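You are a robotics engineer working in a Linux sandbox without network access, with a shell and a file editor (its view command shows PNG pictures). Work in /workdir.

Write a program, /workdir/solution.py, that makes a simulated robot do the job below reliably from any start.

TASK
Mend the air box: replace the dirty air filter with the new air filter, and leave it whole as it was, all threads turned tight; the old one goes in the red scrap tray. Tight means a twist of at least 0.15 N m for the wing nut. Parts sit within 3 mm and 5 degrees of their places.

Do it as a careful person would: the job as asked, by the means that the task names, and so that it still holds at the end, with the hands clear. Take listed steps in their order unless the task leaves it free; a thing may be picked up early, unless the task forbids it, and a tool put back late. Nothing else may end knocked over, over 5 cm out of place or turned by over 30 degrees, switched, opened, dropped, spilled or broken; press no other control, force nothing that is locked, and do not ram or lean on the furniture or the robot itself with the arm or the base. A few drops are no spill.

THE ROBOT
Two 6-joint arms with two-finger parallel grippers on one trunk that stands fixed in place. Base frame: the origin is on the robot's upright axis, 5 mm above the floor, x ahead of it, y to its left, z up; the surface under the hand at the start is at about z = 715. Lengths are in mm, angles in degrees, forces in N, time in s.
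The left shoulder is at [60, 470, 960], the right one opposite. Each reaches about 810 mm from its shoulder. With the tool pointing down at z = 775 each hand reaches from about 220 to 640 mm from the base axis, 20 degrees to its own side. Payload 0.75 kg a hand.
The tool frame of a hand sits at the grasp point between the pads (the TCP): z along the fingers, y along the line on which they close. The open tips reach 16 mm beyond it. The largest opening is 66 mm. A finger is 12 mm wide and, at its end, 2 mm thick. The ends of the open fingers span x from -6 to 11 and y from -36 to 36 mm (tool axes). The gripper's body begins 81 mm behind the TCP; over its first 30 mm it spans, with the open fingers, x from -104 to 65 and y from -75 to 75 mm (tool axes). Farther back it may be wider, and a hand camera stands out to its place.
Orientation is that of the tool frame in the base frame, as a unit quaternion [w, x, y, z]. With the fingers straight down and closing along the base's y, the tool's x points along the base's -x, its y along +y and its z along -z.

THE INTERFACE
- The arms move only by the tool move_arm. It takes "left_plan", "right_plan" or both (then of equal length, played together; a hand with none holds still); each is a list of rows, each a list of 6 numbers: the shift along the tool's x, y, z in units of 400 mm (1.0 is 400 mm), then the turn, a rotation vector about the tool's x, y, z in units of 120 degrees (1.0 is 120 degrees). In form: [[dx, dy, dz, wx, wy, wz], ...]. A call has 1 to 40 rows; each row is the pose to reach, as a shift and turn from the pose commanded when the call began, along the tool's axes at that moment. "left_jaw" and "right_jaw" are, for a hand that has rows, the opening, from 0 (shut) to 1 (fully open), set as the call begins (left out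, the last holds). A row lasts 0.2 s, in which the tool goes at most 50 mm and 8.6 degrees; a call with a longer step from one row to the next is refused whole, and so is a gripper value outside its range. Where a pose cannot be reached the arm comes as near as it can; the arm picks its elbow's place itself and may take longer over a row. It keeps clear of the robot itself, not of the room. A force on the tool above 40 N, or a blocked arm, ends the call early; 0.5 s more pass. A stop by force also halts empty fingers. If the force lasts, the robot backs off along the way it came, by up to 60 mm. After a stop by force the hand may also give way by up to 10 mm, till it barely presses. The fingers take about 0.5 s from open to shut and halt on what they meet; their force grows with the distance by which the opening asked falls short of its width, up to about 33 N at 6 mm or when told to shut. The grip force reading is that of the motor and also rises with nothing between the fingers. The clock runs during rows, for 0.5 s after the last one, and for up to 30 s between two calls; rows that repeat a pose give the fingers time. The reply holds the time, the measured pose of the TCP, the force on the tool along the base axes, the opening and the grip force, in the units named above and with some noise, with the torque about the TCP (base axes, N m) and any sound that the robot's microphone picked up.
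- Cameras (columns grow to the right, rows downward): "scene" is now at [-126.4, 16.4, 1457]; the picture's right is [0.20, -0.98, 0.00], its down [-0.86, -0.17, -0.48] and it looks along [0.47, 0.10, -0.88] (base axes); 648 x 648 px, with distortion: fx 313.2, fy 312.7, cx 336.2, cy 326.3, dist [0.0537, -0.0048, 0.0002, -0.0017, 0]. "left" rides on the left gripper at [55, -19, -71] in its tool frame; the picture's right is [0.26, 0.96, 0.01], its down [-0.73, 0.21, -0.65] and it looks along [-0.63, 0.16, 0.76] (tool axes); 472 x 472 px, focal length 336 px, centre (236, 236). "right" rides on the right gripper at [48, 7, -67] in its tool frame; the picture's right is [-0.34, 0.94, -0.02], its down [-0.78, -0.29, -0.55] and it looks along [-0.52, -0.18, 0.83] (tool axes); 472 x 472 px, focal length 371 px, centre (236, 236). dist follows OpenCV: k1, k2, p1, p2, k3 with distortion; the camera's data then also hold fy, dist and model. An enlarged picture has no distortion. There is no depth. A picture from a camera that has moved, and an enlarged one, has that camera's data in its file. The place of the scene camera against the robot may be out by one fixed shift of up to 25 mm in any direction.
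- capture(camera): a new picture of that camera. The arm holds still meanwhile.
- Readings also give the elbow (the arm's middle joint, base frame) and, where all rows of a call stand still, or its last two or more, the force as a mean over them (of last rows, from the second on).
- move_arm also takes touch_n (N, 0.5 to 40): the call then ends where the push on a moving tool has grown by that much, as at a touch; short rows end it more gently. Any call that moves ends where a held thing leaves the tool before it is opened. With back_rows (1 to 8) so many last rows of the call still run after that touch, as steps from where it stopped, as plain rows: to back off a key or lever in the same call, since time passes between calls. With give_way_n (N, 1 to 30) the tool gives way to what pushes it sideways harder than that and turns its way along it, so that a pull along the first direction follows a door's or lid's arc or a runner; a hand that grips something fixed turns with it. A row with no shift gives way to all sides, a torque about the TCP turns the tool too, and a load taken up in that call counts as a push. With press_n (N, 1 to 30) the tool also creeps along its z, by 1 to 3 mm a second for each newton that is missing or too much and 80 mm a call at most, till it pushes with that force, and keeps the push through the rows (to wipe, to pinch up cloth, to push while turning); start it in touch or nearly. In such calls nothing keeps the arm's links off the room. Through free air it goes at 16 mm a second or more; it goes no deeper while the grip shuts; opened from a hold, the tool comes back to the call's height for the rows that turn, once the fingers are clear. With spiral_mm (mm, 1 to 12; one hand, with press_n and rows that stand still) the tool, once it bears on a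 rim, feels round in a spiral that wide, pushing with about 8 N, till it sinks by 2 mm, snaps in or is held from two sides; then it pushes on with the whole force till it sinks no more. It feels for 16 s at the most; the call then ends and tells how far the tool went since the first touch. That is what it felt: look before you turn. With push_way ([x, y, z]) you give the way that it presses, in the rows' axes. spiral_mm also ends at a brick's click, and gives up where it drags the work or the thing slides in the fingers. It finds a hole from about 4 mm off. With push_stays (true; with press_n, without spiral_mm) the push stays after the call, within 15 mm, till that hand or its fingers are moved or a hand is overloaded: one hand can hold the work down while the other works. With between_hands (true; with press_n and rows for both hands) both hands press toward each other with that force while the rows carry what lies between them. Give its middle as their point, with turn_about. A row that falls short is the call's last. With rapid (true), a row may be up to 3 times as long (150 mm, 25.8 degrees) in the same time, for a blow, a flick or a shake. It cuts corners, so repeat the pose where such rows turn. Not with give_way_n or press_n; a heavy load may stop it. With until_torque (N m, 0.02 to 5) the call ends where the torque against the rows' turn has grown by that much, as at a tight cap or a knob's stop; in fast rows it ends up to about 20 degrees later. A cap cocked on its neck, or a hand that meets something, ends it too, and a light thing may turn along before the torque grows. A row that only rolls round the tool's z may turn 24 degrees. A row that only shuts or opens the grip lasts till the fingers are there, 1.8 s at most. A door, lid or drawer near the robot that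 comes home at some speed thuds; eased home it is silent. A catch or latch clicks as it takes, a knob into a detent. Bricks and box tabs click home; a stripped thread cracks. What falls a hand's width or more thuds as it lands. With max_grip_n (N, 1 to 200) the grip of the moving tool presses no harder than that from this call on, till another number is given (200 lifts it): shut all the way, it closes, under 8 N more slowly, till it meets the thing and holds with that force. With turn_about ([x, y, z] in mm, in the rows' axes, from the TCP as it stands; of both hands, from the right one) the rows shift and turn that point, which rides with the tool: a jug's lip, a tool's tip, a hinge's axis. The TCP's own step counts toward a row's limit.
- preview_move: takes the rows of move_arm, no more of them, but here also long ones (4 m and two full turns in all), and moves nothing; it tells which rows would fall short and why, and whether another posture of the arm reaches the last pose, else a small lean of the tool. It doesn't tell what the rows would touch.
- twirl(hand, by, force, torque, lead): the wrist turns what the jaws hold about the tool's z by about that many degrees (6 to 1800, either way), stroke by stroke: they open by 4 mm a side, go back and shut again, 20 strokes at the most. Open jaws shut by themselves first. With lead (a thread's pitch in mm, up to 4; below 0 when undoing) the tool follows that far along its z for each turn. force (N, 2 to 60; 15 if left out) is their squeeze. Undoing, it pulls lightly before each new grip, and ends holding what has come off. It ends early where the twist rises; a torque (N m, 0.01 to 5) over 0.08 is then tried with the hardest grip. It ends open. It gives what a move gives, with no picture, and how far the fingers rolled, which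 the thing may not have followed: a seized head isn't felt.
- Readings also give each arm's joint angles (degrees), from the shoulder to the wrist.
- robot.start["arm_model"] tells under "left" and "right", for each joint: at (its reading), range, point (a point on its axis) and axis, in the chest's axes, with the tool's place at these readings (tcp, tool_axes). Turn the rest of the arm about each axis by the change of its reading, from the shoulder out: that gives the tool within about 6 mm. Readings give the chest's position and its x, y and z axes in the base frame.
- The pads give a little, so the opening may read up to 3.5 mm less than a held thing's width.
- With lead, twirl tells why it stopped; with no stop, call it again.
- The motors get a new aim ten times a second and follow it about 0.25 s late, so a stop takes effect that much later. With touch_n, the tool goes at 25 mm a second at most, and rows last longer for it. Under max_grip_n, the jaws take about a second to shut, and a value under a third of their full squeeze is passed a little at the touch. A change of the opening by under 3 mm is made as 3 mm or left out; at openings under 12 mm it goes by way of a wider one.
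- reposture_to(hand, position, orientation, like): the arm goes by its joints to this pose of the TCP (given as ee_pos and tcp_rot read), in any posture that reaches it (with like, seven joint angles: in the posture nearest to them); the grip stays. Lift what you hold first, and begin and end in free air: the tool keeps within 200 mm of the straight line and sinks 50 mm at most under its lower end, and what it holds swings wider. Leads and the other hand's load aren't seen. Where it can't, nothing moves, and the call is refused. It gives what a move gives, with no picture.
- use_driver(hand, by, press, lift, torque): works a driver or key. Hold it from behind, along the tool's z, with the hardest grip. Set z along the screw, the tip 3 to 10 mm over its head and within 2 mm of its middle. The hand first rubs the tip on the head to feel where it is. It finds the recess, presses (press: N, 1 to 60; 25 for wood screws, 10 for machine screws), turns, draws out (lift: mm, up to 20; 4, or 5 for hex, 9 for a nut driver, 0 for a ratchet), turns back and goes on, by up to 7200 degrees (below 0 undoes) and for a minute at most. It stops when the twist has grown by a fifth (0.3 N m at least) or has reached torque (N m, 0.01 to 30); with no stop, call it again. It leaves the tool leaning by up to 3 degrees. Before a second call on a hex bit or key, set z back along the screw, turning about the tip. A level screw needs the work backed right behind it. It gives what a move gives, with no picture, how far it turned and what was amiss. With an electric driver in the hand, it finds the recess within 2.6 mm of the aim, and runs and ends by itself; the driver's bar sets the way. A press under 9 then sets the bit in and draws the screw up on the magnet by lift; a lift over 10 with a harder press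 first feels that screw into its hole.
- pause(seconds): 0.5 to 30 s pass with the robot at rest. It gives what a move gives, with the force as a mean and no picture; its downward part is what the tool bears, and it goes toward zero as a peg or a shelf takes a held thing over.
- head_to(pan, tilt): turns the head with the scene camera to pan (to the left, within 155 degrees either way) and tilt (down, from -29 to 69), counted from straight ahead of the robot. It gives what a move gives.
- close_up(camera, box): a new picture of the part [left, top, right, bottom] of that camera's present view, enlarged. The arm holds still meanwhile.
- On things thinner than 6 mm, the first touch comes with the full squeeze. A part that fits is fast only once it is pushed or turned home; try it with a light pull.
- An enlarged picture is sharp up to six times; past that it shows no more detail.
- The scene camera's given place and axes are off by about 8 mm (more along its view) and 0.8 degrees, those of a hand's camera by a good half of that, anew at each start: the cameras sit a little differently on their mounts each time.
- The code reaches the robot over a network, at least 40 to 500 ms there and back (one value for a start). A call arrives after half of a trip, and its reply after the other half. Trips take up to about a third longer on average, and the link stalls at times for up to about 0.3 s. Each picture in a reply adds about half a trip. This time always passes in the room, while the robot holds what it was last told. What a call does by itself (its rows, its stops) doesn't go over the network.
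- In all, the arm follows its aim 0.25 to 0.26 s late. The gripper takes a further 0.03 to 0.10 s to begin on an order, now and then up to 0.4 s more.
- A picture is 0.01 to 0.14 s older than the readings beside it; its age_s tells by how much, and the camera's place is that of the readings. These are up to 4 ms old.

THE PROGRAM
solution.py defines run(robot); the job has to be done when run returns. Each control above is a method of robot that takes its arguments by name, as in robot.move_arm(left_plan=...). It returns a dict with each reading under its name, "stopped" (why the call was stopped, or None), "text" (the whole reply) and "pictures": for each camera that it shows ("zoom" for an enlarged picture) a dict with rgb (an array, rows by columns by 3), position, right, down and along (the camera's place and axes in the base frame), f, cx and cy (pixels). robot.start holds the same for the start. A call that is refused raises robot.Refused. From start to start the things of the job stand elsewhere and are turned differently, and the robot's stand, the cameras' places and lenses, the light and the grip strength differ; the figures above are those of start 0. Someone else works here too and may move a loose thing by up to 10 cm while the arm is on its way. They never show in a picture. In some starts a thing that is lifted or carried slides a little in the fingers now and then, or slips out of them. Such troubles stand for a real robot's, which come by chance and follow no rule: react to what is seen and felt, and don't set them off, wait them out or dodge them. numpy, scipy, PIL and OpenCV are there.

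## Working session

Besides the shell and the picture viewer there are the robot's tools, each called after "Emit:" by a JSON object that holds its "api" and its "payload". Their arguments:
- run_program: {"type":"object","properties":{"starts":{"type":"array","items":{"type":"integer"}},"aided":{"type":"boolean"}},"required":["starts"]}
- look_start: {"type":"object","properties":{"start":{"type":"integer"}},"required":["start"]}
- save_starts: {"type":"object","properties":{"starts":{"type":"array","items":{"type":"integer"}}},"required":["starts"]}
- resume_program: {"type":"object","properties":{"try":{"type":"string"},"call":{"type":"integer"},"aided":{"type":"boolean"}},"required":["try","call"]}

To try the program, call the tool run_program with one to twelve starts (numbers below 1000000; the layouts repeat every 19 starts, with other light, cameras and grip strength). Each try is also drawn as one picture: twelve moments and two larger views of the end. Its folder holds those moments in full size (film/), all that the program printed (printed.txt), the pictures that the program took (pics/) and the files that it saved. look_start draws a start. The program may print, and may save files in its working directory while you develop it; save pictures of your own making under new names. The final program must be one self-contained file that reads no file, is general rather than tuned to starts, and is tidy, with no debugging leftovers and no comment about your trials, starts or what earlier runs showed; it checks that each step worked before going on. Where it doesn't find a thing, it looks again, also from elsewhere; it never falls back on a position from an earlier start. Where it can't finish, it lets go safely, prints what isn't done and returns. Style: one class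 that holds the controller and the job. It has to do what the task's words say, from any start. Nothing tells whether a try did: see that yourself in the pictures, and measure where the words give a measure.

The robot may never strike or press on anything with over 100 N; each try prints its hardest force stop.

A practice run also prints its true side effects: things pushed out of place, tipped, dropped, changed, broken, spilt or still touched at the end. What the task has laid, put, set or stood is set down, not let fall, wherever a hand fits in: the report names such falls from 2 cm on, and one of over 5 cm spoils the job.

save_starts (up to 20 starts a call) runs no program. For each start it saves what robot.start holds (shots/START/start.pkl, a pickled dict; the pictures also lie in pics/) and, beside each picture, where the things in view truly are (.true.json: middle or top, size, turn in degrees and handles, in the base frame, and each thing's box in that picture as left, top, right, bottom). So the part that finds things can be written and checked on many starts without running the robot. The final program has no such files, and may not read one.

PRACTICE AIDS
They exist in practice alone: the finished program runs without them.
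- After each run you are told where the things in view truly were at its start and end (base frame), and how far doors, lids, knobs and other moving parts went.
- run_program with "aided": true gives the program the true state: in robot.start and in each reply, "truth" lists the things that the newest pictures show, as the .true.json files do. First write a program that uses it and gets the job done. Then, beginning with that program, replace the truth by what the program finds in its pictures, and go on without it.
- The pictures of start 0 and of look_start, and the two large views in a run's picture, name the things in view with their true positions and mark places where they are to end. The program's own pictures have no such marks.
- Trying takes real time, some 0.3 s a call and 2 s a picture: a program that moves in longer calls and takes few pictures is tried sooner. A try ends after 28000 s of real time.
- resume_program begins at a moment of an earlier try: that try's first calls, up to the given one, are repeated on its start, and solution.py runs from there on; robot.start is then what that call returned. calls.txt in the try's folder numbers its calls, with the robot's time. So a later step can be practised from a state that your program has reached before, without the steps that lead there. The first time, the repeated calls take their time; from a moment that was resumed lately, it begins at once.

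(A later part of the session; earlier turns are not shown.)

```bash
cd /workdir && sed -n 1,480p src/b_job.py
```

```text
# ---------------------------------------------------------------- the job

POOR_FIT, FAIR_FIT, GOOD_FIT = 0.35, 0.45, 0.55
FLAT = [0.01] * 3     # the doubt about a known height and tilt
IMPOSSIBLE = 1e5      # cost of a pose that the arm cannot take
DETOUR = 300          # cost of putting a thing down on its way
PAD_CENTRE = 4.5      # the pads lie this far along the tool's x from the roll axis
WING_SPAN = 30
THREAD = 6            # turns, and mm, from a nut's first bite to its seat
TIGHT = 0.46          # N m as read; covers all friction on top of the twist asked for
LIGHT_PULL = 11       # N as read; a little more than the joints' friction
ROUGH_TABLE = 720     # the height at which the search begins
DECK_EDGE, DECK_TOP = 185, 835  # the robot's own deck
WING_GRASP = shift(z=20.5) @ turn(z=90) @ DOWN
PROBES = [(0, 0)] * 3 + [(radius * np.cos(angle), radius * np.sin(angle))
                         for radius, count in ((1.6, 6), (3.2, 10)) for angle in np.arange(count) * 2 * np.pi / count]
HAND = np.array([[x, y, z] for z, xs, ys in (  # fingertips, fingers, camera and body, in the tool frame
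    (16, (5,), (-30, 30)), (-20, (-12, 18), (-45, 45)), (-50, (-20, 10), (-65, 65)), (-55, (70,), (-25, 25)),
    (-81, (-104, -50, 0, 65), (-75, -25, 25, 75))) for x in xs for y in ys])


def thing(name, model, room, seat=None, **traits):
    """What is known of a thing.

    room: half sizes of the table that it takes up, with the fingers. seat: its pose in the box.
    catch: how far over the seat it stops if it misses. lean: how far the tool may lean there.
    widths: the fingers' opening on it along each of its axes.
    grips, side_grips: the pads' poses on it when it stands and when it has toppled. rests, leanings: how
    it may lie on a level top, and on other things. where: "box", "tray", "table", "hand", "astray" if it
    came to lie elsewhere, or None if it has to be sought. spot: the table room set aside for it.
    tried: the grasps that were tried on it where it lies. undone: how far a nut has been unscrewed.
    """
    return SimpleNamespace(name=name, model=model, room=prism(*room, 10, 0, 0), seat=seat, pose=None, spot=None,
                           tried=[], middle=shift(z=corners(model)[:, 2].max() / 2), **traits)


class AirBoxRepair:
    """The controller and the job. A step raises InterruptedError to be begun anew, RuntimeError to give up."""

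    def __init__(self, robot):
        self.robot = robot
        self.state = dict(robot.start)
        self.arms = [self.new_arm(name) for name in ("left", "right")]
        self.held = self.hold = None  # the thing in the hand and its pose in the tool frame
        self.link = np.eye(4)         # from where the hand reckons the held thing to be to where it is seen
        self.views = []               # of the resting cameras, their poses corrected by the box
        self.overview = self.table = self.tall = None
        self.drawn = np.zeros(6)      # how far the hands have slid and turned the box
        self.box = thing("air box", BASE, (115, 65), where="table")
        self.tray = thing("scrap tray", TRAY, (85, 65), where="table")
        self.cover = thing(
            "cover", COVER + HOLES, (90, 51), shift(z=40), where="box", catch=14, lean=8, widths=(30, 30, 0),
            grips=[shift(z=60)], side_grips=[], rests=[turn()],
            leanings=[turn(x, y) for x in (0, -18, 18, -36, 36) for y in (0, -18, 18)])
        self.old, self.new = self.filters = [thing(
            name, FILTER, (55, 42), shift(z=14), where=where, catch=6, lean=22, widths=(0, 47, 55),
            grips=[shift(z=48) @ turn(y=lean) for lean in (0, -7, 7, -14, 14)],
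            side_grips=[shift(z=27.6) @ turn(x=side) @ shift(z=24) @ turn(y=lean)
                        for side in (90, -90) for lean in (0, -14, 14)],
            rests=[turn(x) for x in (0, 90, -90)],
            leanings=[turn(y=y) @ turn(x) for x in (0, -25, 25, -60, 60, -90, 90) for y in (0, -25, 25)])
            for name, where in (("dirty filter", "box"), ("new filter", "table"))]
        self.nuts = [thing(
            name, NUT, (32, 22), shift(x, 0, 80 + THREAD), where="box", catch=5, lean=8, widths=(WING_SPAN, 13.5, 0),
            grips=[shift(z=4) @ turn(x, y) @ shift(z=14.5) for x, y in ((0, 0), (0, -16), (0, 16), (-15, 0), (15, 0))],
            side_grips=[shift(z=10) @ turn(x=side * angle) @ turn(z=90) @ shift(z=12.5)
                        for side in (1, -1) for angle in range(60, 131, 10)],
            rests=[turn(x) for x in (0, 90, -90, 122, -122)],
            leanings=[turn(x) @ turn(z=roll) for x in (90, -90) for roll in (16, -16)], undone=0)
            for name, x in (("first wing nut", 64), ("second wing nut", -64))]
        self.parts = [*self.filters, self.cover, *self.nuts]
        self.things = [self.box, self.tray, *self.parts]

    # ------------------------------------------------------------ moving an arm

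    def new_arm(self, name):
        """skew: the tool's true turn against its readings. mount: the camera's true pose against its data.

        view: the camera's picture from the arm's rest. out: whether the arm has left its rest.
        command: the pose last commanded. bias: what has been learnt about the joints' lag.
        """
        model = self.state["arm_model"][name]
        chest = shift(*self.state["chest position"])
        shoulder = apply(chest, model["point"][1])
        return SimpleNamespace(name=name, model=model, chest=chest, shoulder=shoulder,
                               tip=frame(model["tcp"], np.transpose(model["tool_axes"])), view=None, out=False,
                               command=None, bias=np.zeros((2, 6)), skew=np.eye(4), mount=np.eye(4))

    def call(self, control, **arguments):
        reply = getattr(self.robot, control)(**arguments)
        self.state.update(reply)
        return reply

    def reading(self, key):
        return self.state[f"{self.arm.name}_{key}"]

    def read_pose(self):
        return frame(self.reading("ee_pos"), Rotation.from_quat(np.roll(self.reading("tcp_rot"), -1)).as_matrix())

    def joints(self):
        return backward(self.arm, self.read_pose(), np.array(self.reading("joint angles"))[JOINTS])

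    def tool(self):
        """Where the tool truly is."""
        return frame(self.reading("ee_pos"), self.arm.skew @ self.read_pose())

    def as_read(self, pose):
        return frame(pose[:3, 3], self.arm.skew.T @ pose)

    def reachable(self, pose, pivot=None):
        pose = within_reach(self.arm, self.as_read(pose), pivot)
        return frame(pose[:3, 3], self.arm.skew @ pose)

    def play(self, rows, **options):
        """Run rows given in mm and degrees, and notice if the held thing gets lost."""
        arm = self.arm
        options[f"{arm.name}_plan"] = (np.array(rows) / [400, 400, 400, 120, 120, 120]).tolist()
        stopped = self.call("move_arm", **options)["stopped"]
        arm.command = arm.command @ shift(*rows[-1][:3]) @ turn(*rows[-1][3:])
        if stopped:
            arm.command = forward(arm, self.joints() + STOP_LAG)[0]
        if self.held and (self.reading("opening") < 2 or "left the tool" in (stopped or "")):
            lost, self.held = self.held, None
            lost.pose, lost.where = self.tool() @ self.hold, None
            raise InterruptedError(f"the {lost.name} slipped out of the fingers")
        return stopped

    def command(self, poses):
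        """Send the arm's aim through these poses."""
        aims = [self.arm.command]
        for pose in poses:
            step = inv(aims[-1]) @ pose
            count = int(max(norm(step[:3, 3]) / 48, norm(turn_of(step)) / 8)) + 1
            aims += [blend(aims[-1], pose, part) for part in np.arange(1, count + 1) / count]
        for first in range(1, len(aims), 22):
            rows = inv(self.arm.command) @ np.array(aims[first:first + 22])
            stopped = self.play([np.r_[row[:3, 3], turn_of(row)] for row in rows])
            if stopped:
                raise InterruptedError(f"the arm was stopped: {stopped}")

    def move(self, goal, pace=30, learn=False):
        """Move the tool, aiming each joint ahead by its lag. In free air it can learn from the miss."""
        arm, course = self.arm, [self.joints()]
        for pose in path(arm, self.read_pose(), within_reach(arm, self.as_read(goal)), pace):
            course.append(backward(arm, pose, course[-1]))
        slack = [0.02, 0.025, 0.04, 0.06, 0.06, 0.1]
        ways = np.sign(course[-1] - course[0]) * (abs(course[-1] - course[0]) > slack)
        last, aims = course[0], []
        for angles in course[1:]:
            moving = abs(angles - last) > slack
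            ways, last = np.where(moving, np.sign(angles - last), ways), np.where(moving, angles, last)
            if not aims:
                aims.append(course[0] + lag(arm, angles, ways))
            aims.append(angles + lag(arm, angles, ways))
        self.command([forward(arm, angles)[0] for angles in aims + aims[-1:]])
        if learn and not self.strained():
            arm.bias += np.clip(course[-1] - self.joints(), -0.6, 0.6) * np.where([ways < 0, ways > 0], 0.45, 0.2)

    def strained(self):
        """Whether the tool meets more force than the joints' friction explains."""
        force = self.reading("wrist_force")
        return force[2] > 13 or norm(force) > 30

    def settle(self, goal, tolerance=1.0, pace=10):
        """Correct the tool's pose till it is at the goal, or just clear of what it comes to bear on."""
        goal = self.reachable(goal)
        for _ in range(8):
            miss = inv(goal) @ self.tool()
            if max(norm(miss[:3, 3] * [1, 1, 0.6]), norm(turn_of(miss))) < tolerance:
                return
            self.move(goal, pace, learn=True)
            if self.strained():
                self.move(shift(z=max((self.tool() - goal)[2, 3], 0) + 1) @ goal, pace)
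                return

    def lower(self, goal, press=0):
        """Sink in short stages till press beyond the goal or a touch; returns the height left.

        Friction alone can hold the tool back or read as some newtons, but hardly both at once.
        """
        height = (self.tool() - goal)[2, 3]
        for aim in [*np.linspace(height, -press, int(abs(height + press) / 5) + 2)[1:], -press - 3, -press - 6]:
            if aim < -press and height < 3:
                break
            self.move(shift(z=aim) @ goal, 2.5)
            height, force = (self.tool() - goal)[2, 3], self.reading("wrist_force")[2]
            if force > np.interp(height - aim, (1, 3), (14, 7.5)) or height - aim > 14:
                break
        return height

    def travel(self, goal, pace=30):
        """Go up, across and down, no higher than it takes to clear what lies on the way."""
        start, goal = self.tool(), self.reachable(goal)
        points = np.vstack([HAND[:2], corners(self.held.model, self.hold)]) if self.held else HAND[:2]
        poses, chart = [start] + path(self.arm, start, goal, 25), grown(self.heights(), 15)
        hang = max(pose[2, 3] - apply(pose, points)[:, 2].min() for pose in poses)
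        height = chart[footprint(np.vstack([apply(pose, points) for pose in poses]))].max()
        height += hang + (38 if self.held else 20)
        for pose in poses:
            body = apply(pose, HAND)
            height = max(height, pose[2, 3] + (sample(chart, cells(body)) + 10 - body[:, 2]).max())
        if start[2, 3] < height - 4:
            self.move(shift(z=height - start[2, 3]) @ start, pace / 3)
        self.move(shift(z=max(height - goal[2, 3], 0)) @ goal, pace)

    def ease(self):
        """Aim where the tool is, so that the arm pushes no way."""
        angles = self.joints()
        self.command([forward(self.arm, angles + lag(self.arm, angles, 0))[0]])

    def spin(self, angle, pace=23, **options):
        """Roll the wrist alone; positive is anticlockwise from above."""
        count = int(np.ceil(abs(angle) / pace)) or 1
        stopped = self.play([[0, 0, 0, 0, 0, -angle * k / count] for k in range(1, count + 1)], **options)
        if stopped:
            self.ease()
        return stopped

    def jaws(self, opening):
        self.play([[0.0] * 6], **{f"{self.arm.name}_jaw": opening / 66})

    def roll(self, pose):
        return stance(self.arm, self.as_read(pose))[3]

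    def porch(self):
        """A high pose between the arm's rest and the work."""
        way = self.box.pose[:2, 3] - self.arm.shoulder[:2]
        return shift(*(self.arm.shoulder + [*(380 * way / norm(way)), 70])) @ DOWN

    def rest(self):
        """A pose aside of the work, from which the hand's camera sees the box past the fingertips."""
        shoulder = self.arm.shoulder
        wrist = shoulder + [190, 30 * np.sign(shoulder[1]), 290]
        way = (self.box.pose[:3, 3] if self.overview else [400, 0, ROUGH_TABLE]) - wrist
        heading, slant = np.degrees(np.arctan2([way[1], norm(way[:2])], [way[0], -way[2]]))
        return shift(*wrist) @ turn(z=heading) @ turn(y=12 - slant) @ DOWN @ shift(z=TOOL_LENGTH)

    def stow(self):
        """Take the arm to its rest, out of the scene camera's view and of the other arm's way."""
        arm = self.arm
        if arm.out:
            self.travel(self.porch(), 40)
        if arm.out or not arm.view:
            rest = self.rest()
            self.call("reposture_to", hand=arm.name, position=rest[:3, 3].tolist(),
                      orientation=np.roll(Rotation.from_matrix(rest[:3, :3]).as_quat(), 1).tolist())
            arm.command, arm.out = rest, False
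            self.play([[0.0] * 6] * 4, **({} if self.held else {f"{arm.name}_jaw": 1}))
            arm.view = self.hand_picture()

    def use(self, arm):
        if arm is not self.arm:
            self.stow()
            self.arm = arm
        if not arm.out:
            arm.out, self.views = True, [view for view in self.views if view.camera != arm.name]
            self.move(self.porch(), 40)

    # ------------------------------------------------------------ looking

    def overlook(self):
        """The scene camera's whole view, free of distortion."""
        size = len(self.robot.start["pictures"]["scene"]["rgb"])
        return picture(self.call("close_up", camera="scene", box=[0, 0, size, size])["pictures"]["zoom"], "scene")

    def close_up(self, view, pose, span):
        """A new, enlarged picture around a pose, from a camera that has not moved since this view."""
        whole, size = moved(view.whole, view.fix), len(view.whole.clear)
        half = np.clip(span * whole.focal / norm((pose - whole.pose)[:3, 3]), size / 12, size / 2)
        middle = np.clip(project(whole, pose[:3, 3]), half, size - half)
        reply = self.call("close_up", camera=view.camera, box=np.r_[middle - half, middle + half].astype(int).tolist())
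        return moved(picture(reply["pictures"]["zoom"], view.camera, view.whole), view.fix)

    def hand_picture(self, mask=True):
        name = self.arm.name
        pic = picture(self.call("capture", camera=name)["pictures"][name], name)
        pic.pose = self.tool() @ self.arm.mount @ inv(self.read_pose()) @ pic.pose
        if mask:
            hide(pic, fingers(self.reading("opening")), self.tool())
        return pic

    def registered(self, view, known):
        """A resting camera's view with its pose corrected by the box; the scene camera tells where the box stands."""
        better, guesses = view, turned(self.box.pose, 6, 3)
        for span, step, least in ((140, 5, POOR_FIT), (20, 2, FAIR_FIT)):
            pic = self.screen(self.close_up(better, self.box.pose @ shift(z=35), 120 + span), self.box, self.box.pose)
            doubt = [8, 8, 2, 0.5, 0.5, 6] if view.camera in known else [8, 8, 8, step, step, 6]
            seen, quality = match([pic], self.model_of(self.box), guesses, span, step, doubt, 8)
            if quality < least:
                return view
            ray = (seen - pic.pose)[:3, 3]
            if view.camera == "scene":
                self.note(self.box, level(shift(*ray * (self.box.pose - seen)[2, 3] / ray[2]) @ seen))
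            aim = Rotation.align_vectors((self.box.pose - pic.pose)[:3, 3], ray)[0].as_rotvec(degrees=True)
            change = nudged(np.eye(4), np.r_[0, 0, 0, aim], pic.pose[:3, 3])
            better, guesses = moved(better, change), [change @ seen] + turned(self.box.pose, 6, 3)
        self.views.append(moved(view.whole, self.box.pose @ inv(seen) @ pic.fix))
        return self.views[-1]

    def step_back(self):
        """Rest the arms, so that all three cameras see the box."""
        self.stow()
        known, self.views = [view.camera for view in self.views], []
        self.overview = self.registered(self.overview, known)
        for arm in self.arms:
            arm.view = self.registered(arm.view, known)
        if not self.views:
            self.lose(self.box)

    @staticmethod
    def lose(item):
        item.where = None
        raise InterruptedError(f"the {item.name} is not where it was")

    def model_of(self, item):
        """A thing as it looks now: the box with what is on it, and a filter that is no redder than the tray."""
        if item.model is FILTER and self.table is not None and apart(item.pose, self.tray.pose) < 130:
            return [(points, None if cue is None else CONTRAST, layer) for points, cue, layer in FILTER]
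        if item is not self.box:
            return item.model
        shut = self.cover.where in ("box", None)
        model = BASE + placed(self.cover.model, self.cover.seat, cue=self.cover.where) * shut
        if any(part.where == "box" for part in self.filters) and not shut:
            model += placed(FILTER, self.new.seat, cue=False)  # it has too much play to go by
        for nut in self.nuts:
            model += placed(NUT[:1] if nut.where == "box" else stud(8 if shut else 29), nut.seat @ shift(z=-THREAD))
        return model

    def screen(self, pic, item, pose):
        """Leave out of a picture the things that stand between the camera and a thing at this pose."""
        place, line = footprint([pose[:3, 3]]), footprint([pose[:3, 3], pic.pose[:3, 3]])
        for other in self.things:
            if other is not item and other.where in ("table", "tray", "astray"):
                hollow = other is self.tray or other is self.box and self.cover.where != "box"
                model = BASE if other is self.box and hollow else self.model_of(other)
                for points, _, _ in placed(model, other.pose):
                    top, patch = points[points[:, 2] > points[:, 2].max() - 1], footprint(points)
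                    if top[0, 2] > pose[2, 3] + 12 and (patch & line).any():
                        mouth = silhouette(pic, 0.9 * top + 0.1 * top.mean(0)) & (hollow and (patch & place).any())
                        pic.clear[silhouette(pic, points) & ~mouth] = 0
        return pic

    def note(self, item, pose):
        """Keep a thing's pose; what is on the box goes with the box."""
        if item.tried and differ(item.pose, pose, 20):
            item.tried = []
        item.pose = pose
        for part in self.parts:
            if item is self.box and part.where == "box":
                twist = yaw_of(inv(pose) @ part.pose) if part.model is NUT and part.pose is not None else 0
                part.pose = pose @ part.seat @ turn(z=twist)

    def sight(self, item, span=8, spin=6, tilt=2.0, pic=None):
        """Find a thing near its known pose with the hand's camera.

        The things stand level, so a small tilt in the picture is the hand's own. From a doubt about
        the tilt of 2 degrees on, the hand is levelled by it.
        """
        pic = pic or self.hand_picture()
        step = min(1.5 + span / 12, 2.5 if item.model is NUT else 6)
        rises = (0, -18, 18) if item is self.box and span > 40 else (0,)
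        turns = turned(item.pose, spin, 15 if item.model is NUT else 6)
        guesses = [shift(z=rise) @ pose for rise in rises for pose in turns]
        pose, quality = match([pic], self.model_of(item), guesses, span, step, [6, 6, 3 + span / 8, tilt, tilt, 6])
        if quality < GOOD_FIT:
            return False
        if tilt >= 2 and tilt_of(pose) < (10 if item is self.box else 3.5):
            change = np.r_[0, 0, 0, -lean_of(pose)]
            pose, pic.pose = (nudged(seen, change, self.tool()[:3, 3]) for seen in (pose, pic.pose))
            self.arm.skew = nudged(self.arm.skew, change)
        self.note(item, pose)
        return True

    def expect(self, item, span=8, spin=6, tilt=2.0):
        """Sight a thing, further afield if it has been moved."""
        pic = self.hand_picture()
        for other in self.parts:
            if other is not item and other.model is item.model and other.where:
                length, width, height = corners(other.model).max(0)
                hide(pic, [(prism(length + 8, width + 8, 5, 0, height), None, 0)], other.pose)
        if not (self.sight(item, span, spin, tilt, pic) or self.sight(item, 120, 90, tilt, pic)):
            self.lose(item)
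        return pic

    def sight_hold(self):
        """See how the held thing sits in the fingers; tells whether it could be made out."""
        pics = [moved(self.hand_picture(), inv(self.tool()))]
        self.held.pose = self.tool() @ self.hold
        model = self.model_of(self.held)
        hold, quality = match(pics, model, turned(self.hold, 30, 5), 4, 1.5, [3, 1, 3, 0.3, 2, 4])
        if quality < 0.7:
            slides = [shift(z=sink) @ turn(y=tip) @ turn(z=twist) @ self.hold
                      for sink in range(-4, 17, 4) for tip in range(-24, 25, 8) for twist in (-10, 0, 10)]
            slid = match(pics, model, [hold] + slides, 8, 2, [4, 1, 4, 0.5, 5, 5])
            if slid[1] > quality + 0.12 * (quality >= GOOD_FIT):
                hold, quality = slid
        if quality >= GOOD_FIT:
            self.hold = hold
        return quality >= GOOD_FIT

    def watch(self, view, guess):
        """Where a resting camera sees the held part against the box, or None."""
        item, tool, hand = self.held, guess @ inv(self.hold), fingers(self.reading("opening"))
        pic = self.close_up(view, *((guess, 80) if item.model is NUT else (self.box.pose @ shift(z=50), 145)))
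        around = self.screen(moved(pic, np.eye(4)), self.box, self.box.pose)
        hide(around, placed(item.model, self.hold) + hand + PALM, tool)
        box, quality = fit([around], self.model_of(self.box), self.box.pose, [4, 4, *FLAT, 3])
        if quality < POOR_FIT:
            return None
        if quality > FAIR_FIT or item is self.cover:  # the cover hides and shades most of the box
            self.box.where = "table"
        if item.model is FILTER:
            self.screen(pic, item, guess)
        if item.model is NUT:
            seen, quality = self.match_held_nut(pic, guess, placed(hand, inv(self.hold)))
        else:
            hide(pic, hand + PALM, tool)
            seen, quality = match([pic], item.model, [guess], 12, 2, [4, 4, 0.01, 2, 2, 3])
        return self.box.pose @ inv(box) @ seen if quality > GOOD_FIT else None

    @staticmethod
    def match_held_nut(pic, guess, hand):
        """Find the held nut together with the fingertips round it, then by itself."""
        both = NUT + [(points, cue, layer + 10) for points, cue, layer in hand]
        rough, quality = match([pic], both, [guess], 12, 2, [4, 4, *FLAT, 1])
        hide(pic, min(hand[:2], hand[2:], key=lambda finger: norm(corners(finger, rough) - pic.pose[:3, 3])), rough)
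        alone = match([pic], NUT, [rough], 5, 1, [1.5, 1.5, *FLAT, 2])
        return alone if alone[1] > GOOD_FIT else (rough, quality - 0.1)

    def observe(self):
        """Move the held part's reckoned pose to where the resting cameras' rays meet; tells whether any saw it."""
        reckoned = self.tool() @ self.hold
        guess, self.box.where = self.link @ reckoned, None
        sightings = [(view, seen) for view in self.views for seen in [self.watch(view, guess)] if seen is not None]
        if not self.box.where:
            self.lose(self.box)
        weight, pull, middle = np.diag([0.1, 0.1, 1, 0.2, 0.2, 0.2]), np.zeros(6), (guess @ self.held.middle)[:3, 3]
        for view, seen in sightings:
            ray = middle - view.pose[:3, 3]
            along = np.outer(ray, ray) / (ray @ ray)
            trust = block_diag(6 * (np.eye(3) - along), 0.5 * np.eye(3) + 4 * along)
            weight += trust
            pull += trust @ np.r_[(seen @ self.held.middle)[:3, 3] - middle, turn_of(seen @ inv(guess))]
        self.link = nudged(guess, np.linalg.solve(weight, pull), middle) @ inv(reckoned)
        return bool(sightings)

    def view_box(self, span=15, spin=6):
        """Look at the whole box from over one of its ends."""
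        views = [self.reachable(self.box.pose @ turn(z=yaw) @ shift(z=190) @ DOWN @ shift(x=35), self.box.pose[:3, 3])
                 for yaw in (0, 180)]
        self.travel(min(views, key=lambda view: abs(self.roll(view))))
        return self.expect(self.box, span, spin)

    def spot(self, item, pic, guesses, span, step):
        """Search a picture for a thing that stands on the table, and check the likely places in enlargements."""
        model, best = self.model_of(item), (None, GOOD_FIT)
        doubt = [8, 8, 12 if self.box.pose is None else 0.05, 0.1, 0.1, 8]
        for guess in search([pic], model, guesses, span, step):
            found = match([self.close_up(pic, guess @ shift(z=30), 150)], model, turned(guess, 12, 6), 25, 3, doubt)
            best = max(best, found, key=lambda result: result[1])
            if best[1] > 0.72:
                break
        if best[0] is not None:
            self.note(item, level(best[0]))
        return best[0] is not None

    def survey(self):
        """With the arms aside, find the things and the free table."""
        for arm in self.arms:
            self.arm = arm
            self.stow()

        def spotted(item):
            table_z = ROUGH_TABLE if self.box.pose is None else self.box.pose[2, 3]
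            guesses = [shift(470, y, table_z) @ turn(z=yaw) for y in (-270, 270) for yaw in range(0, 180, 10)]
            return self.spot(item, self.overview, guesses, 270, 8)
```

```bash
cd /workdir && sed -n 480,860p src/b_job.py
```

```text
        for pan, tilt in ((0, 55), (25, 48), (-25, 48)):
            self.call("head_to", pan=pan, tilt=tilt)
            self.overview = self.overlook()
            missing = [item.name for item in (self.box, self.new, self.tray) if not spotted(item)]
            if not missing:
                break
        else:
            raise RuntimeError(f"cannot find the {' and the '.join(missing)}")
        self.chart_table()
        seen = self.box.pose
        self.note(self.box, shift(z=max(ROUGH_TABLE - seen[2, 3], 0)) @ seen)  # too high is safe, too low is not
        for arm in sorted(self.arms, key=lambda each: -norm(each.shoulder - seen[:3, 3])):
            self.calibrate(arm, yaw_of(seen))
        self.stow()
        found = self.box.pose
        self.spot(self.box, self.close_up(self.overview, seen, 200), [seen], 30, 6)
        if apart(self.box.pose, seen) > 10:
            raise InterruptedError("the air box has been moved")
        change = shift(*(found - seen)[:3, 3])
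        self.overview = moved(self.overview, change)
        for item in (self.box, self.new, self.tray):
            self.note(item, change @ item.pose)
        hide(self.overview.whole, DECK, inv(change))
        self.chart_table()
        return True

    def calibrate(self, arm, box_yaw):
        """Place the hand's camera by the fingertips in its picture, and level and align the hand by the box."""
        self.use(arm)
        bearing, pics = stance(arm, self.box.pose @ DOWN)[1], []
        for roll in (70, 0, -70):
            view = shift(*self.box.pose[:3, 3]) @ turn(z=bearing + roll) @ shift(z=175) @ DOWN @ shift(x=50)
            self.travel(self.reachable(view, self.box.pose[:3, 3]))
            pics.append(self.hand_picture(mask=False))
        expected = inv(pics[-1].pose) @ self.tool()
        seen, quality = match([moved(pic, inv(pic.pose)) for pic in pics], fingers(self.reading("opening")),
                              [shift(z=depth) @ expected for depth in range(-18, 19, 2)], 15, 1,
                              [5, 5, 5, 0.005, 0.005, 1.5], 8)
        if quality > FAIR_FIT:
            arm.mount = inv(seen) @ expected @ arm.mount
        self.view_box(span=50, spin=12)
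        change = np.r_[0, 0, 0, 0, 0, wrap(box_yaw - yaw_of(self.box.pose))]
        arm.skew = nudged(arm.skew, change)
        self.note(self.box, nudged(self.box.pose, change, self.tool()[:3, 3]))

    def seek(self, item):
        """The pose of a part that was let go, dropped or moved: sought where it was last, and ever further around."""
        model = self.model_of(item)
        size, step = (80, 2.5) if item.model is NUT else (130, 6)
        floor = shift(*(item.pose @ item.middle)[:2, 3], self.box.pose[2, 3]) @ turn(z=yaw_of(item.pose))
        twins = [other.pose for other in self.parts if other.model is item.model and other.where]

        def examine(place, *searching):
            """The best pose at a place. The views may disagree a little, so each also judges it alone."""
            pics = [self.screen(self.close_up(view, place, size), item, place) for view in self.views]
            pose, quality = match(pics, model, *searching, 8)
            alone = [fit([pic], model, pose, [2] * 6, (12, 8, 5, 3))[1] for pic in pics]
            return pose, max(quality, np.median(alone) - 0.12)

        def lying(attitudes):
            return [pose for attitude in attitudes for pose in turned(floor, 84, 12) @ resting(item.model, attitude)]

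        near = [shift(z=-drop) @ pose for drop in (0, 4, 8) for pose in turned(item.pose, 84 * (item.model is NUT), 12)]
        best = unmoved = examine(item.pose, near, 12, 2, [5] * 6)
        for span, rises in ((130, [0]), (75, range(0, 81, 10 if item.model is NUT else 16)), (330, [0])):
            if best[1] > 0.65:
                break
            pics = [self.close_up(view, floor, span + size - 40) for view in self.views]
            guesses = [floor] if item.model is NUT else lying(item.leanings if len(rises) > 1 else item.rests)
            guesses = [shift(z=rise) @ guess for rise in rises for guess in guesses]
            for place in search(pics, LUMP if item.model is NUT else model, guesses, span, step):
                if best[1] <= 0.65 and all(apart(place, twin) > 20 for twin in twins):
                    ways = [shift(*((place - pose) @ item.middle)[:3, 3]) @ pose
                            for pose in lying(item.rests + item.leanings)]
                    found = examine(place, [place] + ways, 3 * step, 0.6 * step, [5, 5, 5, 8, 8, 8])
                    best = max(best, found, key=lambda result: result[1])
        if best[1] < (FAIR_FIT if best is unmoved else GOOD_FIT):
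            raise RuntimeError(f"cannot find the {item.name}")
        return best[0]

    def find(self, item):
        """Find a thing with the arms aside, and note where it rests."""
        item.where = None
        if item.seat is None:
            self.stow()
            if not any(self.spot(item, self.close_up(view, item.pose, span + 100), turned(item.pose, 80, 10), span, 6)
                       for span in (130, 300) for view in (self.overview, *self.views)):
                raise RuntimeError(f"cannot find the {item.name}")
            item.where = "table"
            return
        self.step_back()
        self.note(item, self.seek(item))
        error, in_tray = inv(self.box.pose @ item.seat) @ item.pose, inv(self.tray.pose) @ item.pose @ item.middle
        if item.model is NUT:
            seated = norm(error[:2, 3]) < 3 and error[2, 3] < 2.5 and tilt_of(error) < 15
        else:
            square = max(tilt_of(error), abs(wrap(yaw_of(error), 180))) < 3.3
            seated = square and norm(error[:3, 3]) < 2 + item.catch / 5
        if seated:
            item.where = "box"
        elif (abs(in_tray[:3, 3]) < [75, 55, 43]).all():
            item.where = "tray"
        elif item.spot is not None and apart(item.pose, item.spot) < 25 and tilt_of(item.pose) < 10:
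            item.where = "table"
        else:
            item.where = "astray"

    # ------------------------------------------------------------ planning

    def chart_table(self):
        """Chart the bare table: the smooth area that the things stand on, and what the box hides or shades of it."""
        pic = self.overview
        pixels = project(pic, np.dstack([GRID, np.full(GRID.shape[:2], self.box.pose[2, 3])]))

        def behind(item, margin=50):
            shapes = [silhouette(pic, part[0]) for part in placed(self.model_of(item), item.pose)]
            hidden = sample(np.float32(np.any(shapes, axis=0)), pixels) > 0.5
            return grown(hidden, 20) + grown(footprint(apply(item.pose, item.room)), margin) > 0

        shades = np.dstack([sample(pic.planes[cue], pixels) for cue in (LIGHT, RED, BLUE)])
        shades = cv2.GaussianBlur(shades, (0, 0), 0.8)
        smooth = cv2.morphologyEx(shades, cv2.MORPH_GRADIENT, np.ones((3, 3))).max(2) < 0.13
        smooth &= GRID[..., 0] > DECK_EDGE + 70  # the deck hides what is nearer
        standing = (self.box, self.tray, self.new)
        between = smooth & footprint(np.vstack([apply(item.pose, item.room) for item in standing]))
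        between &= ~np.any([behind(item, 0) for item in standing], axis=0)
        smooth &= (shades - np.median(shades[between], axis=0) < [0.33, 0.2, 0.2]).all(2)
        labels = cv2.connectedComponents(np.uint8(smooth), connectivity=4)[1]
        bare = np.isin(labels, np.flatnonzero(np.bincount(labels[between & smooth]) > 25))
        box_room, filter_room = (apply(item.pose, item.room)[:, :2] for item in (self.box, self.new))
        hull = footprint(np.vstack([GRID[bare], box_room, filter_room]))
        self.table = bare | hull & (behind(self.box) | (grown(footprint(filter_room), 25) > 0))
        unknown = ~(self.table | behind(self.tray) | behind(self.new)) & (np.cumsum(bare, 1) > 0)
        self.tall = grown(grown(~unknown, 30) == 0, 30) > 0

    def heights(self, planning=False):
        """A chart of how high things reach; for planning, with large strange things and the cover once parked."""
        table_z = self.box.pose[2, 3]
        chart = np.where(self.table, table_z, table_z + 45)
        chart[GRID[..., 0] <= DECK_EDGE] = DECK_TOP
        if planning:
            chart[self.tall] = table_z + 180
        for item in self.things:
            poses = [item.pose] * (item.where not in (None, "hand"))
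            for pose in poses + [item.spot] * (planning and item is self.cover and item.spot is not None):
                for points, _, _ in placed(self.model_of(item), pose):
                    chart = np.maximum(chart, footprint(points) * points[:, 2].max())
        return np.float32(chart)

    def grasps(self, grips):
        """Each arm with each tool pose that puts the pads on one of these grips."""
        tools = [grip @ turn(z=flip) @ DOWN @ shift(x=-PAD_CENTRE) for grip in grips for flip in (0, 180)]
        return list(itertools.product(self.arms, tools))

    @staticmethod
    def strain(arm, tools, heights, most_lean, most_excess):
        """What each tool pose costs in stretch, roll, lean and nearness to other things."""
        axes = arm.skew[:3, :3].T @ tools[:, :3, :3]
        wrists = tools[:, :3, 3] - TOOL_LENGTH * axes[:, :, 2] - arm.shoulder
        excess = np.maximum(norm(wrists + [0, 0, 20], axis=1) - EASY_REACH,
                            norm(wrists, axis=1) + 3 - full_reach(wrists))
        rolls = abs(wrap(np.degrees(np.arctan2(axes[:, 1, 0] + axes[:, 0, 1], axes[:, 0, 0] - axes[:, 1, 1])
                                    - np.arctan2(-wrists[:, 1], -wrists[:, 0]))))
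        straight = (axes[:, :, 2] * wrists).sum(1) / norm(wrists, axis=1) > 0.65
        points = HAND[6:] @ tools[:, :3, :3].transpose(0, 2, 1) + tools[:, None, :3, 3]
        crowding = np.clip(sample(heights, cells(points)) + 10 - points[..., 2], 0, 25).sum(1)
        leans = np.degrees(np.arccos(np.clip(-tools[:, 2, 2], -1, 1)))
        too_far = excess > most_excess * (norm(tools[:, :3, 3] - arm.shoulder, axis=1) < LEANING_REACH)
        barred = (too_far | (excess < -380) | (rolls > ROLL_LIMIT - 10) | straight
                  | (leans > most_lean) | (leans > 24) & (crowding > 15))
        return (0.5 * np.maximum(excess + 50, 0) + 10 * np.maximum(excess, 0) + 0.05 * rolls + 3 * crowding
                + leans * (3 + leans / 12) + IMPOSSIBLE * barred)

    def free_spots(self, item, near, arms):
        """Poses on the bare table with room for a thing and about within these arms' reach, and their costs."""
        free = self.table.copy()
        for other in self.things:
            lying = other.where in ("table", "astray")
            reserved = other.spot is not None and not (other.model is item.model is FILTER)
            for pose in ([other.pose] * lying + [other.spot] * reserved) * (other is not item):
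                free &= ~footprint(apply(pose, other.room))
        clearance = cv2.distanceTransform(np.uint8(free), cv2.DIST_L2, 3) * CELL
        places = GRID[::2, ::2]
        distance = np.max([norm(places - arm.shoulder[:2], axis=2) for arm in arms], axis=0)
        found = [] if item.spot is None else [(150, *item.spot[:2, 3], yaw_of(item.spot))]
        for yaw in range(0, 180, 15):
            rim = np.int32(np.round(apply(turn(z=yaw), item.room)[:, :2] / CELL) + 24)
            shape = cv2.fillConvexPoly(np.zeros((49, 49), np.uint8), cv2.convexHull(rim), 1)
            margin = cv2.erode(clearance, shape)[::2, ::2]
            cost = (0.2 * norm(places - near[:2, 3], axis=2) + 2 * np.maximum(30 - margin, 0)
                    + 0.3 * np.maximum(distance - 540, 0))
            usable = (margin > 0) & (distance < EASY_REACH + 3.5 * (item.lean - 8))
            found += [(price, *place, yaw) for price, place in zip(cost[usable], places[usable])]
        found = sorted(found)[:1500]
        poses = [shift(x, y, self.box.pose[2, 3]) @ turn(z=yaw + flip) for _, x, y, yaw in found for flip in (0, 180)]
        return np.reshape(poses, (-1, 4, 4)), np.repeat([entry[0] for entry in found], 2)

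    def route(self, item, where):
        """The arm, grasp and goal that take a thing to a place, or to the table for another grasp to go on from.

        Returns these and the kind of place of that goal.
        """
        heights = grown(self.heights(planning=True), 15)

        def costs(options, poses, most_lean=62, most_excess=0):
            return np.array([self.strain(arm, np.array(poses) @ grasp, heights, most_lean, most_excess)
                             for arm, grasp in options])

        source = self.tool() @ self.hold if item is self.held else item.pose
        toppled = bool(tilt_of(source) > 48)
        if item is self.held:
            starts, taking = [(self.arm, inv(self.hold))], np.zeros((1, 1))
        else:
            starts = self.grasps(item.grips + item.side_grips * toppled)
            taking = costs(starts, [source], 50, 0 if item.where == "box" else 110)
            taking += [[2 * DETOUR * sum(np.allclose(grasp, other) for other in item.tried)] for _, grasp in starts]

        def cheapest(kind, poses, extra, *limits):
            swings = np.degrees(np.arccos(np.clip(np.array(poses)[:, :3, 0] @ source[:3, 0], -1, 1)))
            total = taking + costs(starts, poses, *limits) + 0.1 * swings + extra
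            if not total.size or total.min() >= cost:
                return plan, cost
            start, goal = np.unravel_index(total.argmin(), total.shape)
            return (*starts[start], poses[goal], kind), total.min()

        plan, cost, near, arms = None, IMPOSSIBLE, source, [starts[taking.argmin()][0]]
        onward, giving = self.grasps(item.grips), 0
        if where != "table":
            goals, extra = self.goals(item, where)
            limits = (35, 110) if where == "tray" else (item.lean, 5 * (item is self.held))
            toward = (self.overview.pose - goals[0])[:2, 3]
            facing = np.array([toward / norm(toward) @ (np.array(goals) @ grasp)[:, :2, :2] for _, grasp in starts])
            hiding = 40 - 40 * abs(facing).min(2) - 8 * facing[..., 0]  # what the hand hides from the scene camera
            plan, cost = cheapest(where, goals, extra + hiding, *limits)
            giving = costs(onward, goals, *limits).min(1, keepdims=True) + DETOUR
            near, arms = goals[0], arms + [onward[giving.argmin()][0]]
        if not plan and toppled:
            spots, extra = map(np.concatenate, zip(*(self.free_spots(item, source, [arm]) for arm in self.arms)))
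            tipped, lying = (np.vstack([spots @ resting(item.model, turn(tilt)) for tilt in tilts])
                             for tilts in ((30, -30), (90, -90)))
            plan, cost = cheapest("astray", tipped, np.tile(extra, 2))
            if not plan and item.side_grips and len(spots):
                steep = self.grasps([grip for grip in item.side_grips if item.model is FILTER or tilt_of(grip) < 65])
                righting = costs(steep, tipped).min(1, keepdims=True) + costs(steep, lying, 50)
                plan, cost = cheapest("astray", lying, np.tile(extra, 2) + righting.min(0))
        elif cost > DETOUR and not toppled:
            spots, extra = self.free_spots(item, near, arms)
            plan, cost = cheapest("table", spots, extra + (giving + costs(onward, spots)).min(0))
        if not plan:
            raise RuntimeError(f"there is no way to take the {item.name} to the {where}")
        return plan

    def goals(self, item, where):
        """The poses that a thing may end at in the box or in the tray, and their costs."""
        if where == "box":
            period = 15 if item.model is NUT else 180 if item.model is FILTER else 360
            return [self.box.pose @ item.seat @ turn(z=yaw) for yaw in range(0, 360, period)], 0
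        inside = [(x, y, yaw, resting(item.model, rest)) for x in (-15, 0, 15) for y in (-15, 0, 15)
                  for yaw in range(0, 360, 15) for rest in item.rests
                  if abs(y) + 23 * abs(np.sin(np.radians(yaw))) < 24]
        return ([self.tray.pose @ shift(x, y, 4) @ turn(z=yaw) @ rest for x, y, yaw, rest in inside],
                [abs(x) + 2 * abs(y) + 50 * abs(np.sin(np.radians(yaw))) for x, y, yaw, _ in inside])

    def reserve_spots(self):
        """Set table room aside for all that has to be put down; tells whether the job can be done so."""
        for part in self.parts:
            part.spot = None
        try:
            for part, where in zip(self.parts, ("tray", "box", "table", "table", "table")):
                goal, kind = self.route(part, where)[2:]
                part.spot = goal if kind == "table" else None
        except RuntimeError:
            return False
        return True

    def working_place(self):
        """The nearest place for the box at which the hands can do the job."""
        home = self.box.pose
        blocked = ~self.table & ~footprint(apply(home, self.box.room))
        for move in sorted(itertools.product(range(-150, 151, 10), repeat=2), key=norm):
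            pose, margin = shift(*move) @ home, 12 if any(move) else 6
            if max(min(stretch(arm, pose @ nut.seat) for arm in self.arms) for nut in self.nuts) > EASY_REACH - margin:
                continue
            swept = footprint(np.vstack([apply(each, self.box.room) for each in (home, pose)]))
            if (swept & blocked).any():
                continue
            self.note(self.box, pose)
            workable = self.reserve_spots()
            self.note(self.box, home)
            if workable:
                return pose
        raise RuntimeError("the box cannot be brought within reach")

    # ------------------------------------------------------------ handling

    def close_in(self, item, grasp, gap=66):
        """Bring the open fingers round a thing, looking at it on the way."""
        planned = item.pose
        if self.reading("opening") < 63:
            self.jaws(66)
        view = self.reachable(planned @ grasp @ shift(20, 0, -75), planned[:3, 3])
        self.travel(view)
        self.settle(view, 8, 20)
        self.expect(item, 30, 12)
        if differ(item.pose, planned, 35):
            raise InterruptedError(f"the {item.name} lies otherwise than planned for")
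        if gap < 66:
            self.jaws(gap)
        self.settle(item.pose @ grasp @ shift(z=-36), 3)
        self.expect(item)
        goal = self.reachable(item.pose @ grasp)
        if apart(goal @ shift(z=-27), self.tool()) > 22:
            raise InterruptedError(f"the {item.name} has moved")
        self.settle(goal @ shift(z=-27), 2)
        for depth in (18, 9, 0):
            height = self.lower(goal @ shift(z=-depth))
            if height > (5 if depth else 6):
                raise InterruptedError(f"the fingers met something at the {item.name}")
        self.settle(shift(z=height * (height > 2.5)) @ goal)

    def holds(self, width):
        return abs(self.reading("opening") - width) < max(4, width / 6)

    def grip(self, width):
        self.jaws(0)
        return self.holds(width)

    def take(self, item):
        """Note that a thing is in the fingers, which have drawn it to their middle."""
        self.held, self.hold, item.where, item.tried = item, inv(self.tool()) @ item.pose, "hand", []
        middle = (self.hold @ item.middle)[:3, 3]
        across = self.hold[:3, abs(self.hold[1, :3]).argmax()]
        squaring = np.degrees(np.arcsin(np.cross(across, [0, np.sign(across[1]), 0])))
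        self.hold = nudged(self.hold, np.r_[0, -middle[1], 0, squaring], middle)

    def release(self):
        item, self.held = self.held, None
        item.pose, item.where = self.tool() @ self.hold, "table"
        self.ease()
        self.let_go()

    def let_go(self):
        self.jaws(min(self.reading("opening") + 20, 66))

    def withdraw(self):
        self.move(self.tool() @ shift(z=-35), 8)

    def pick(self, item, grasp):
        width = item.widths[abs(grasp[:3, 1]).argmax()]
        item.tried.append(grasp)
        self.close_in(item, grasp, width + 20 if item.model is NUT else 66)
        if not self.grip(width):
            item.where = None
            raise InterruptedError(f"the fingers missed the {item.name}")
        self.take(item)
        self.move(shift(z=18) @ self.tool(), 4)

    def set_down(self, item, goal, kind):
        """Carry the held thing to a place on the table or in the tray and stand it there."""
        middle = (goal @ item.middle)[:3, 3]
        self.travel(shift(z=20) @ self.reachable(goal @ inv(self.hold), middle), 20)
        self.sight_hold()
        if kind == "tray":
            self.check_tray()
        target = self.reachable(goal @ inv(self.hold), middle)
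        target = shift(z=lowest(item.model, goal) - lowest(item.model, target @ self.hold)) @ target
        self.settle(shift(z=min(45 if kind == "tray" else 25, (self.tool() - target)[2, 3])) @ target, 3)
        if self.lower(target, 16) > (23 if kind == "tray" else 11):
            self.table, item.spot = self.table & ~footprint(corners(item.model, goal)), None
            self.tray.where = None if kind == "tray" else "table"
            self.withdraw()
            raise InterruptedError(f"something lies where the {item.name} was to go")
        self.release()
        self.withdraw()
        if kind == "table":
            item.pose, item.spot = level(item.pose), goal
        if kind == "table" and self.sight(item, 12, 0, 1.5) and tilt_of(item.pose) < 8:
            item.pose = level(item.pose)
        else:
            self.find(item)
```

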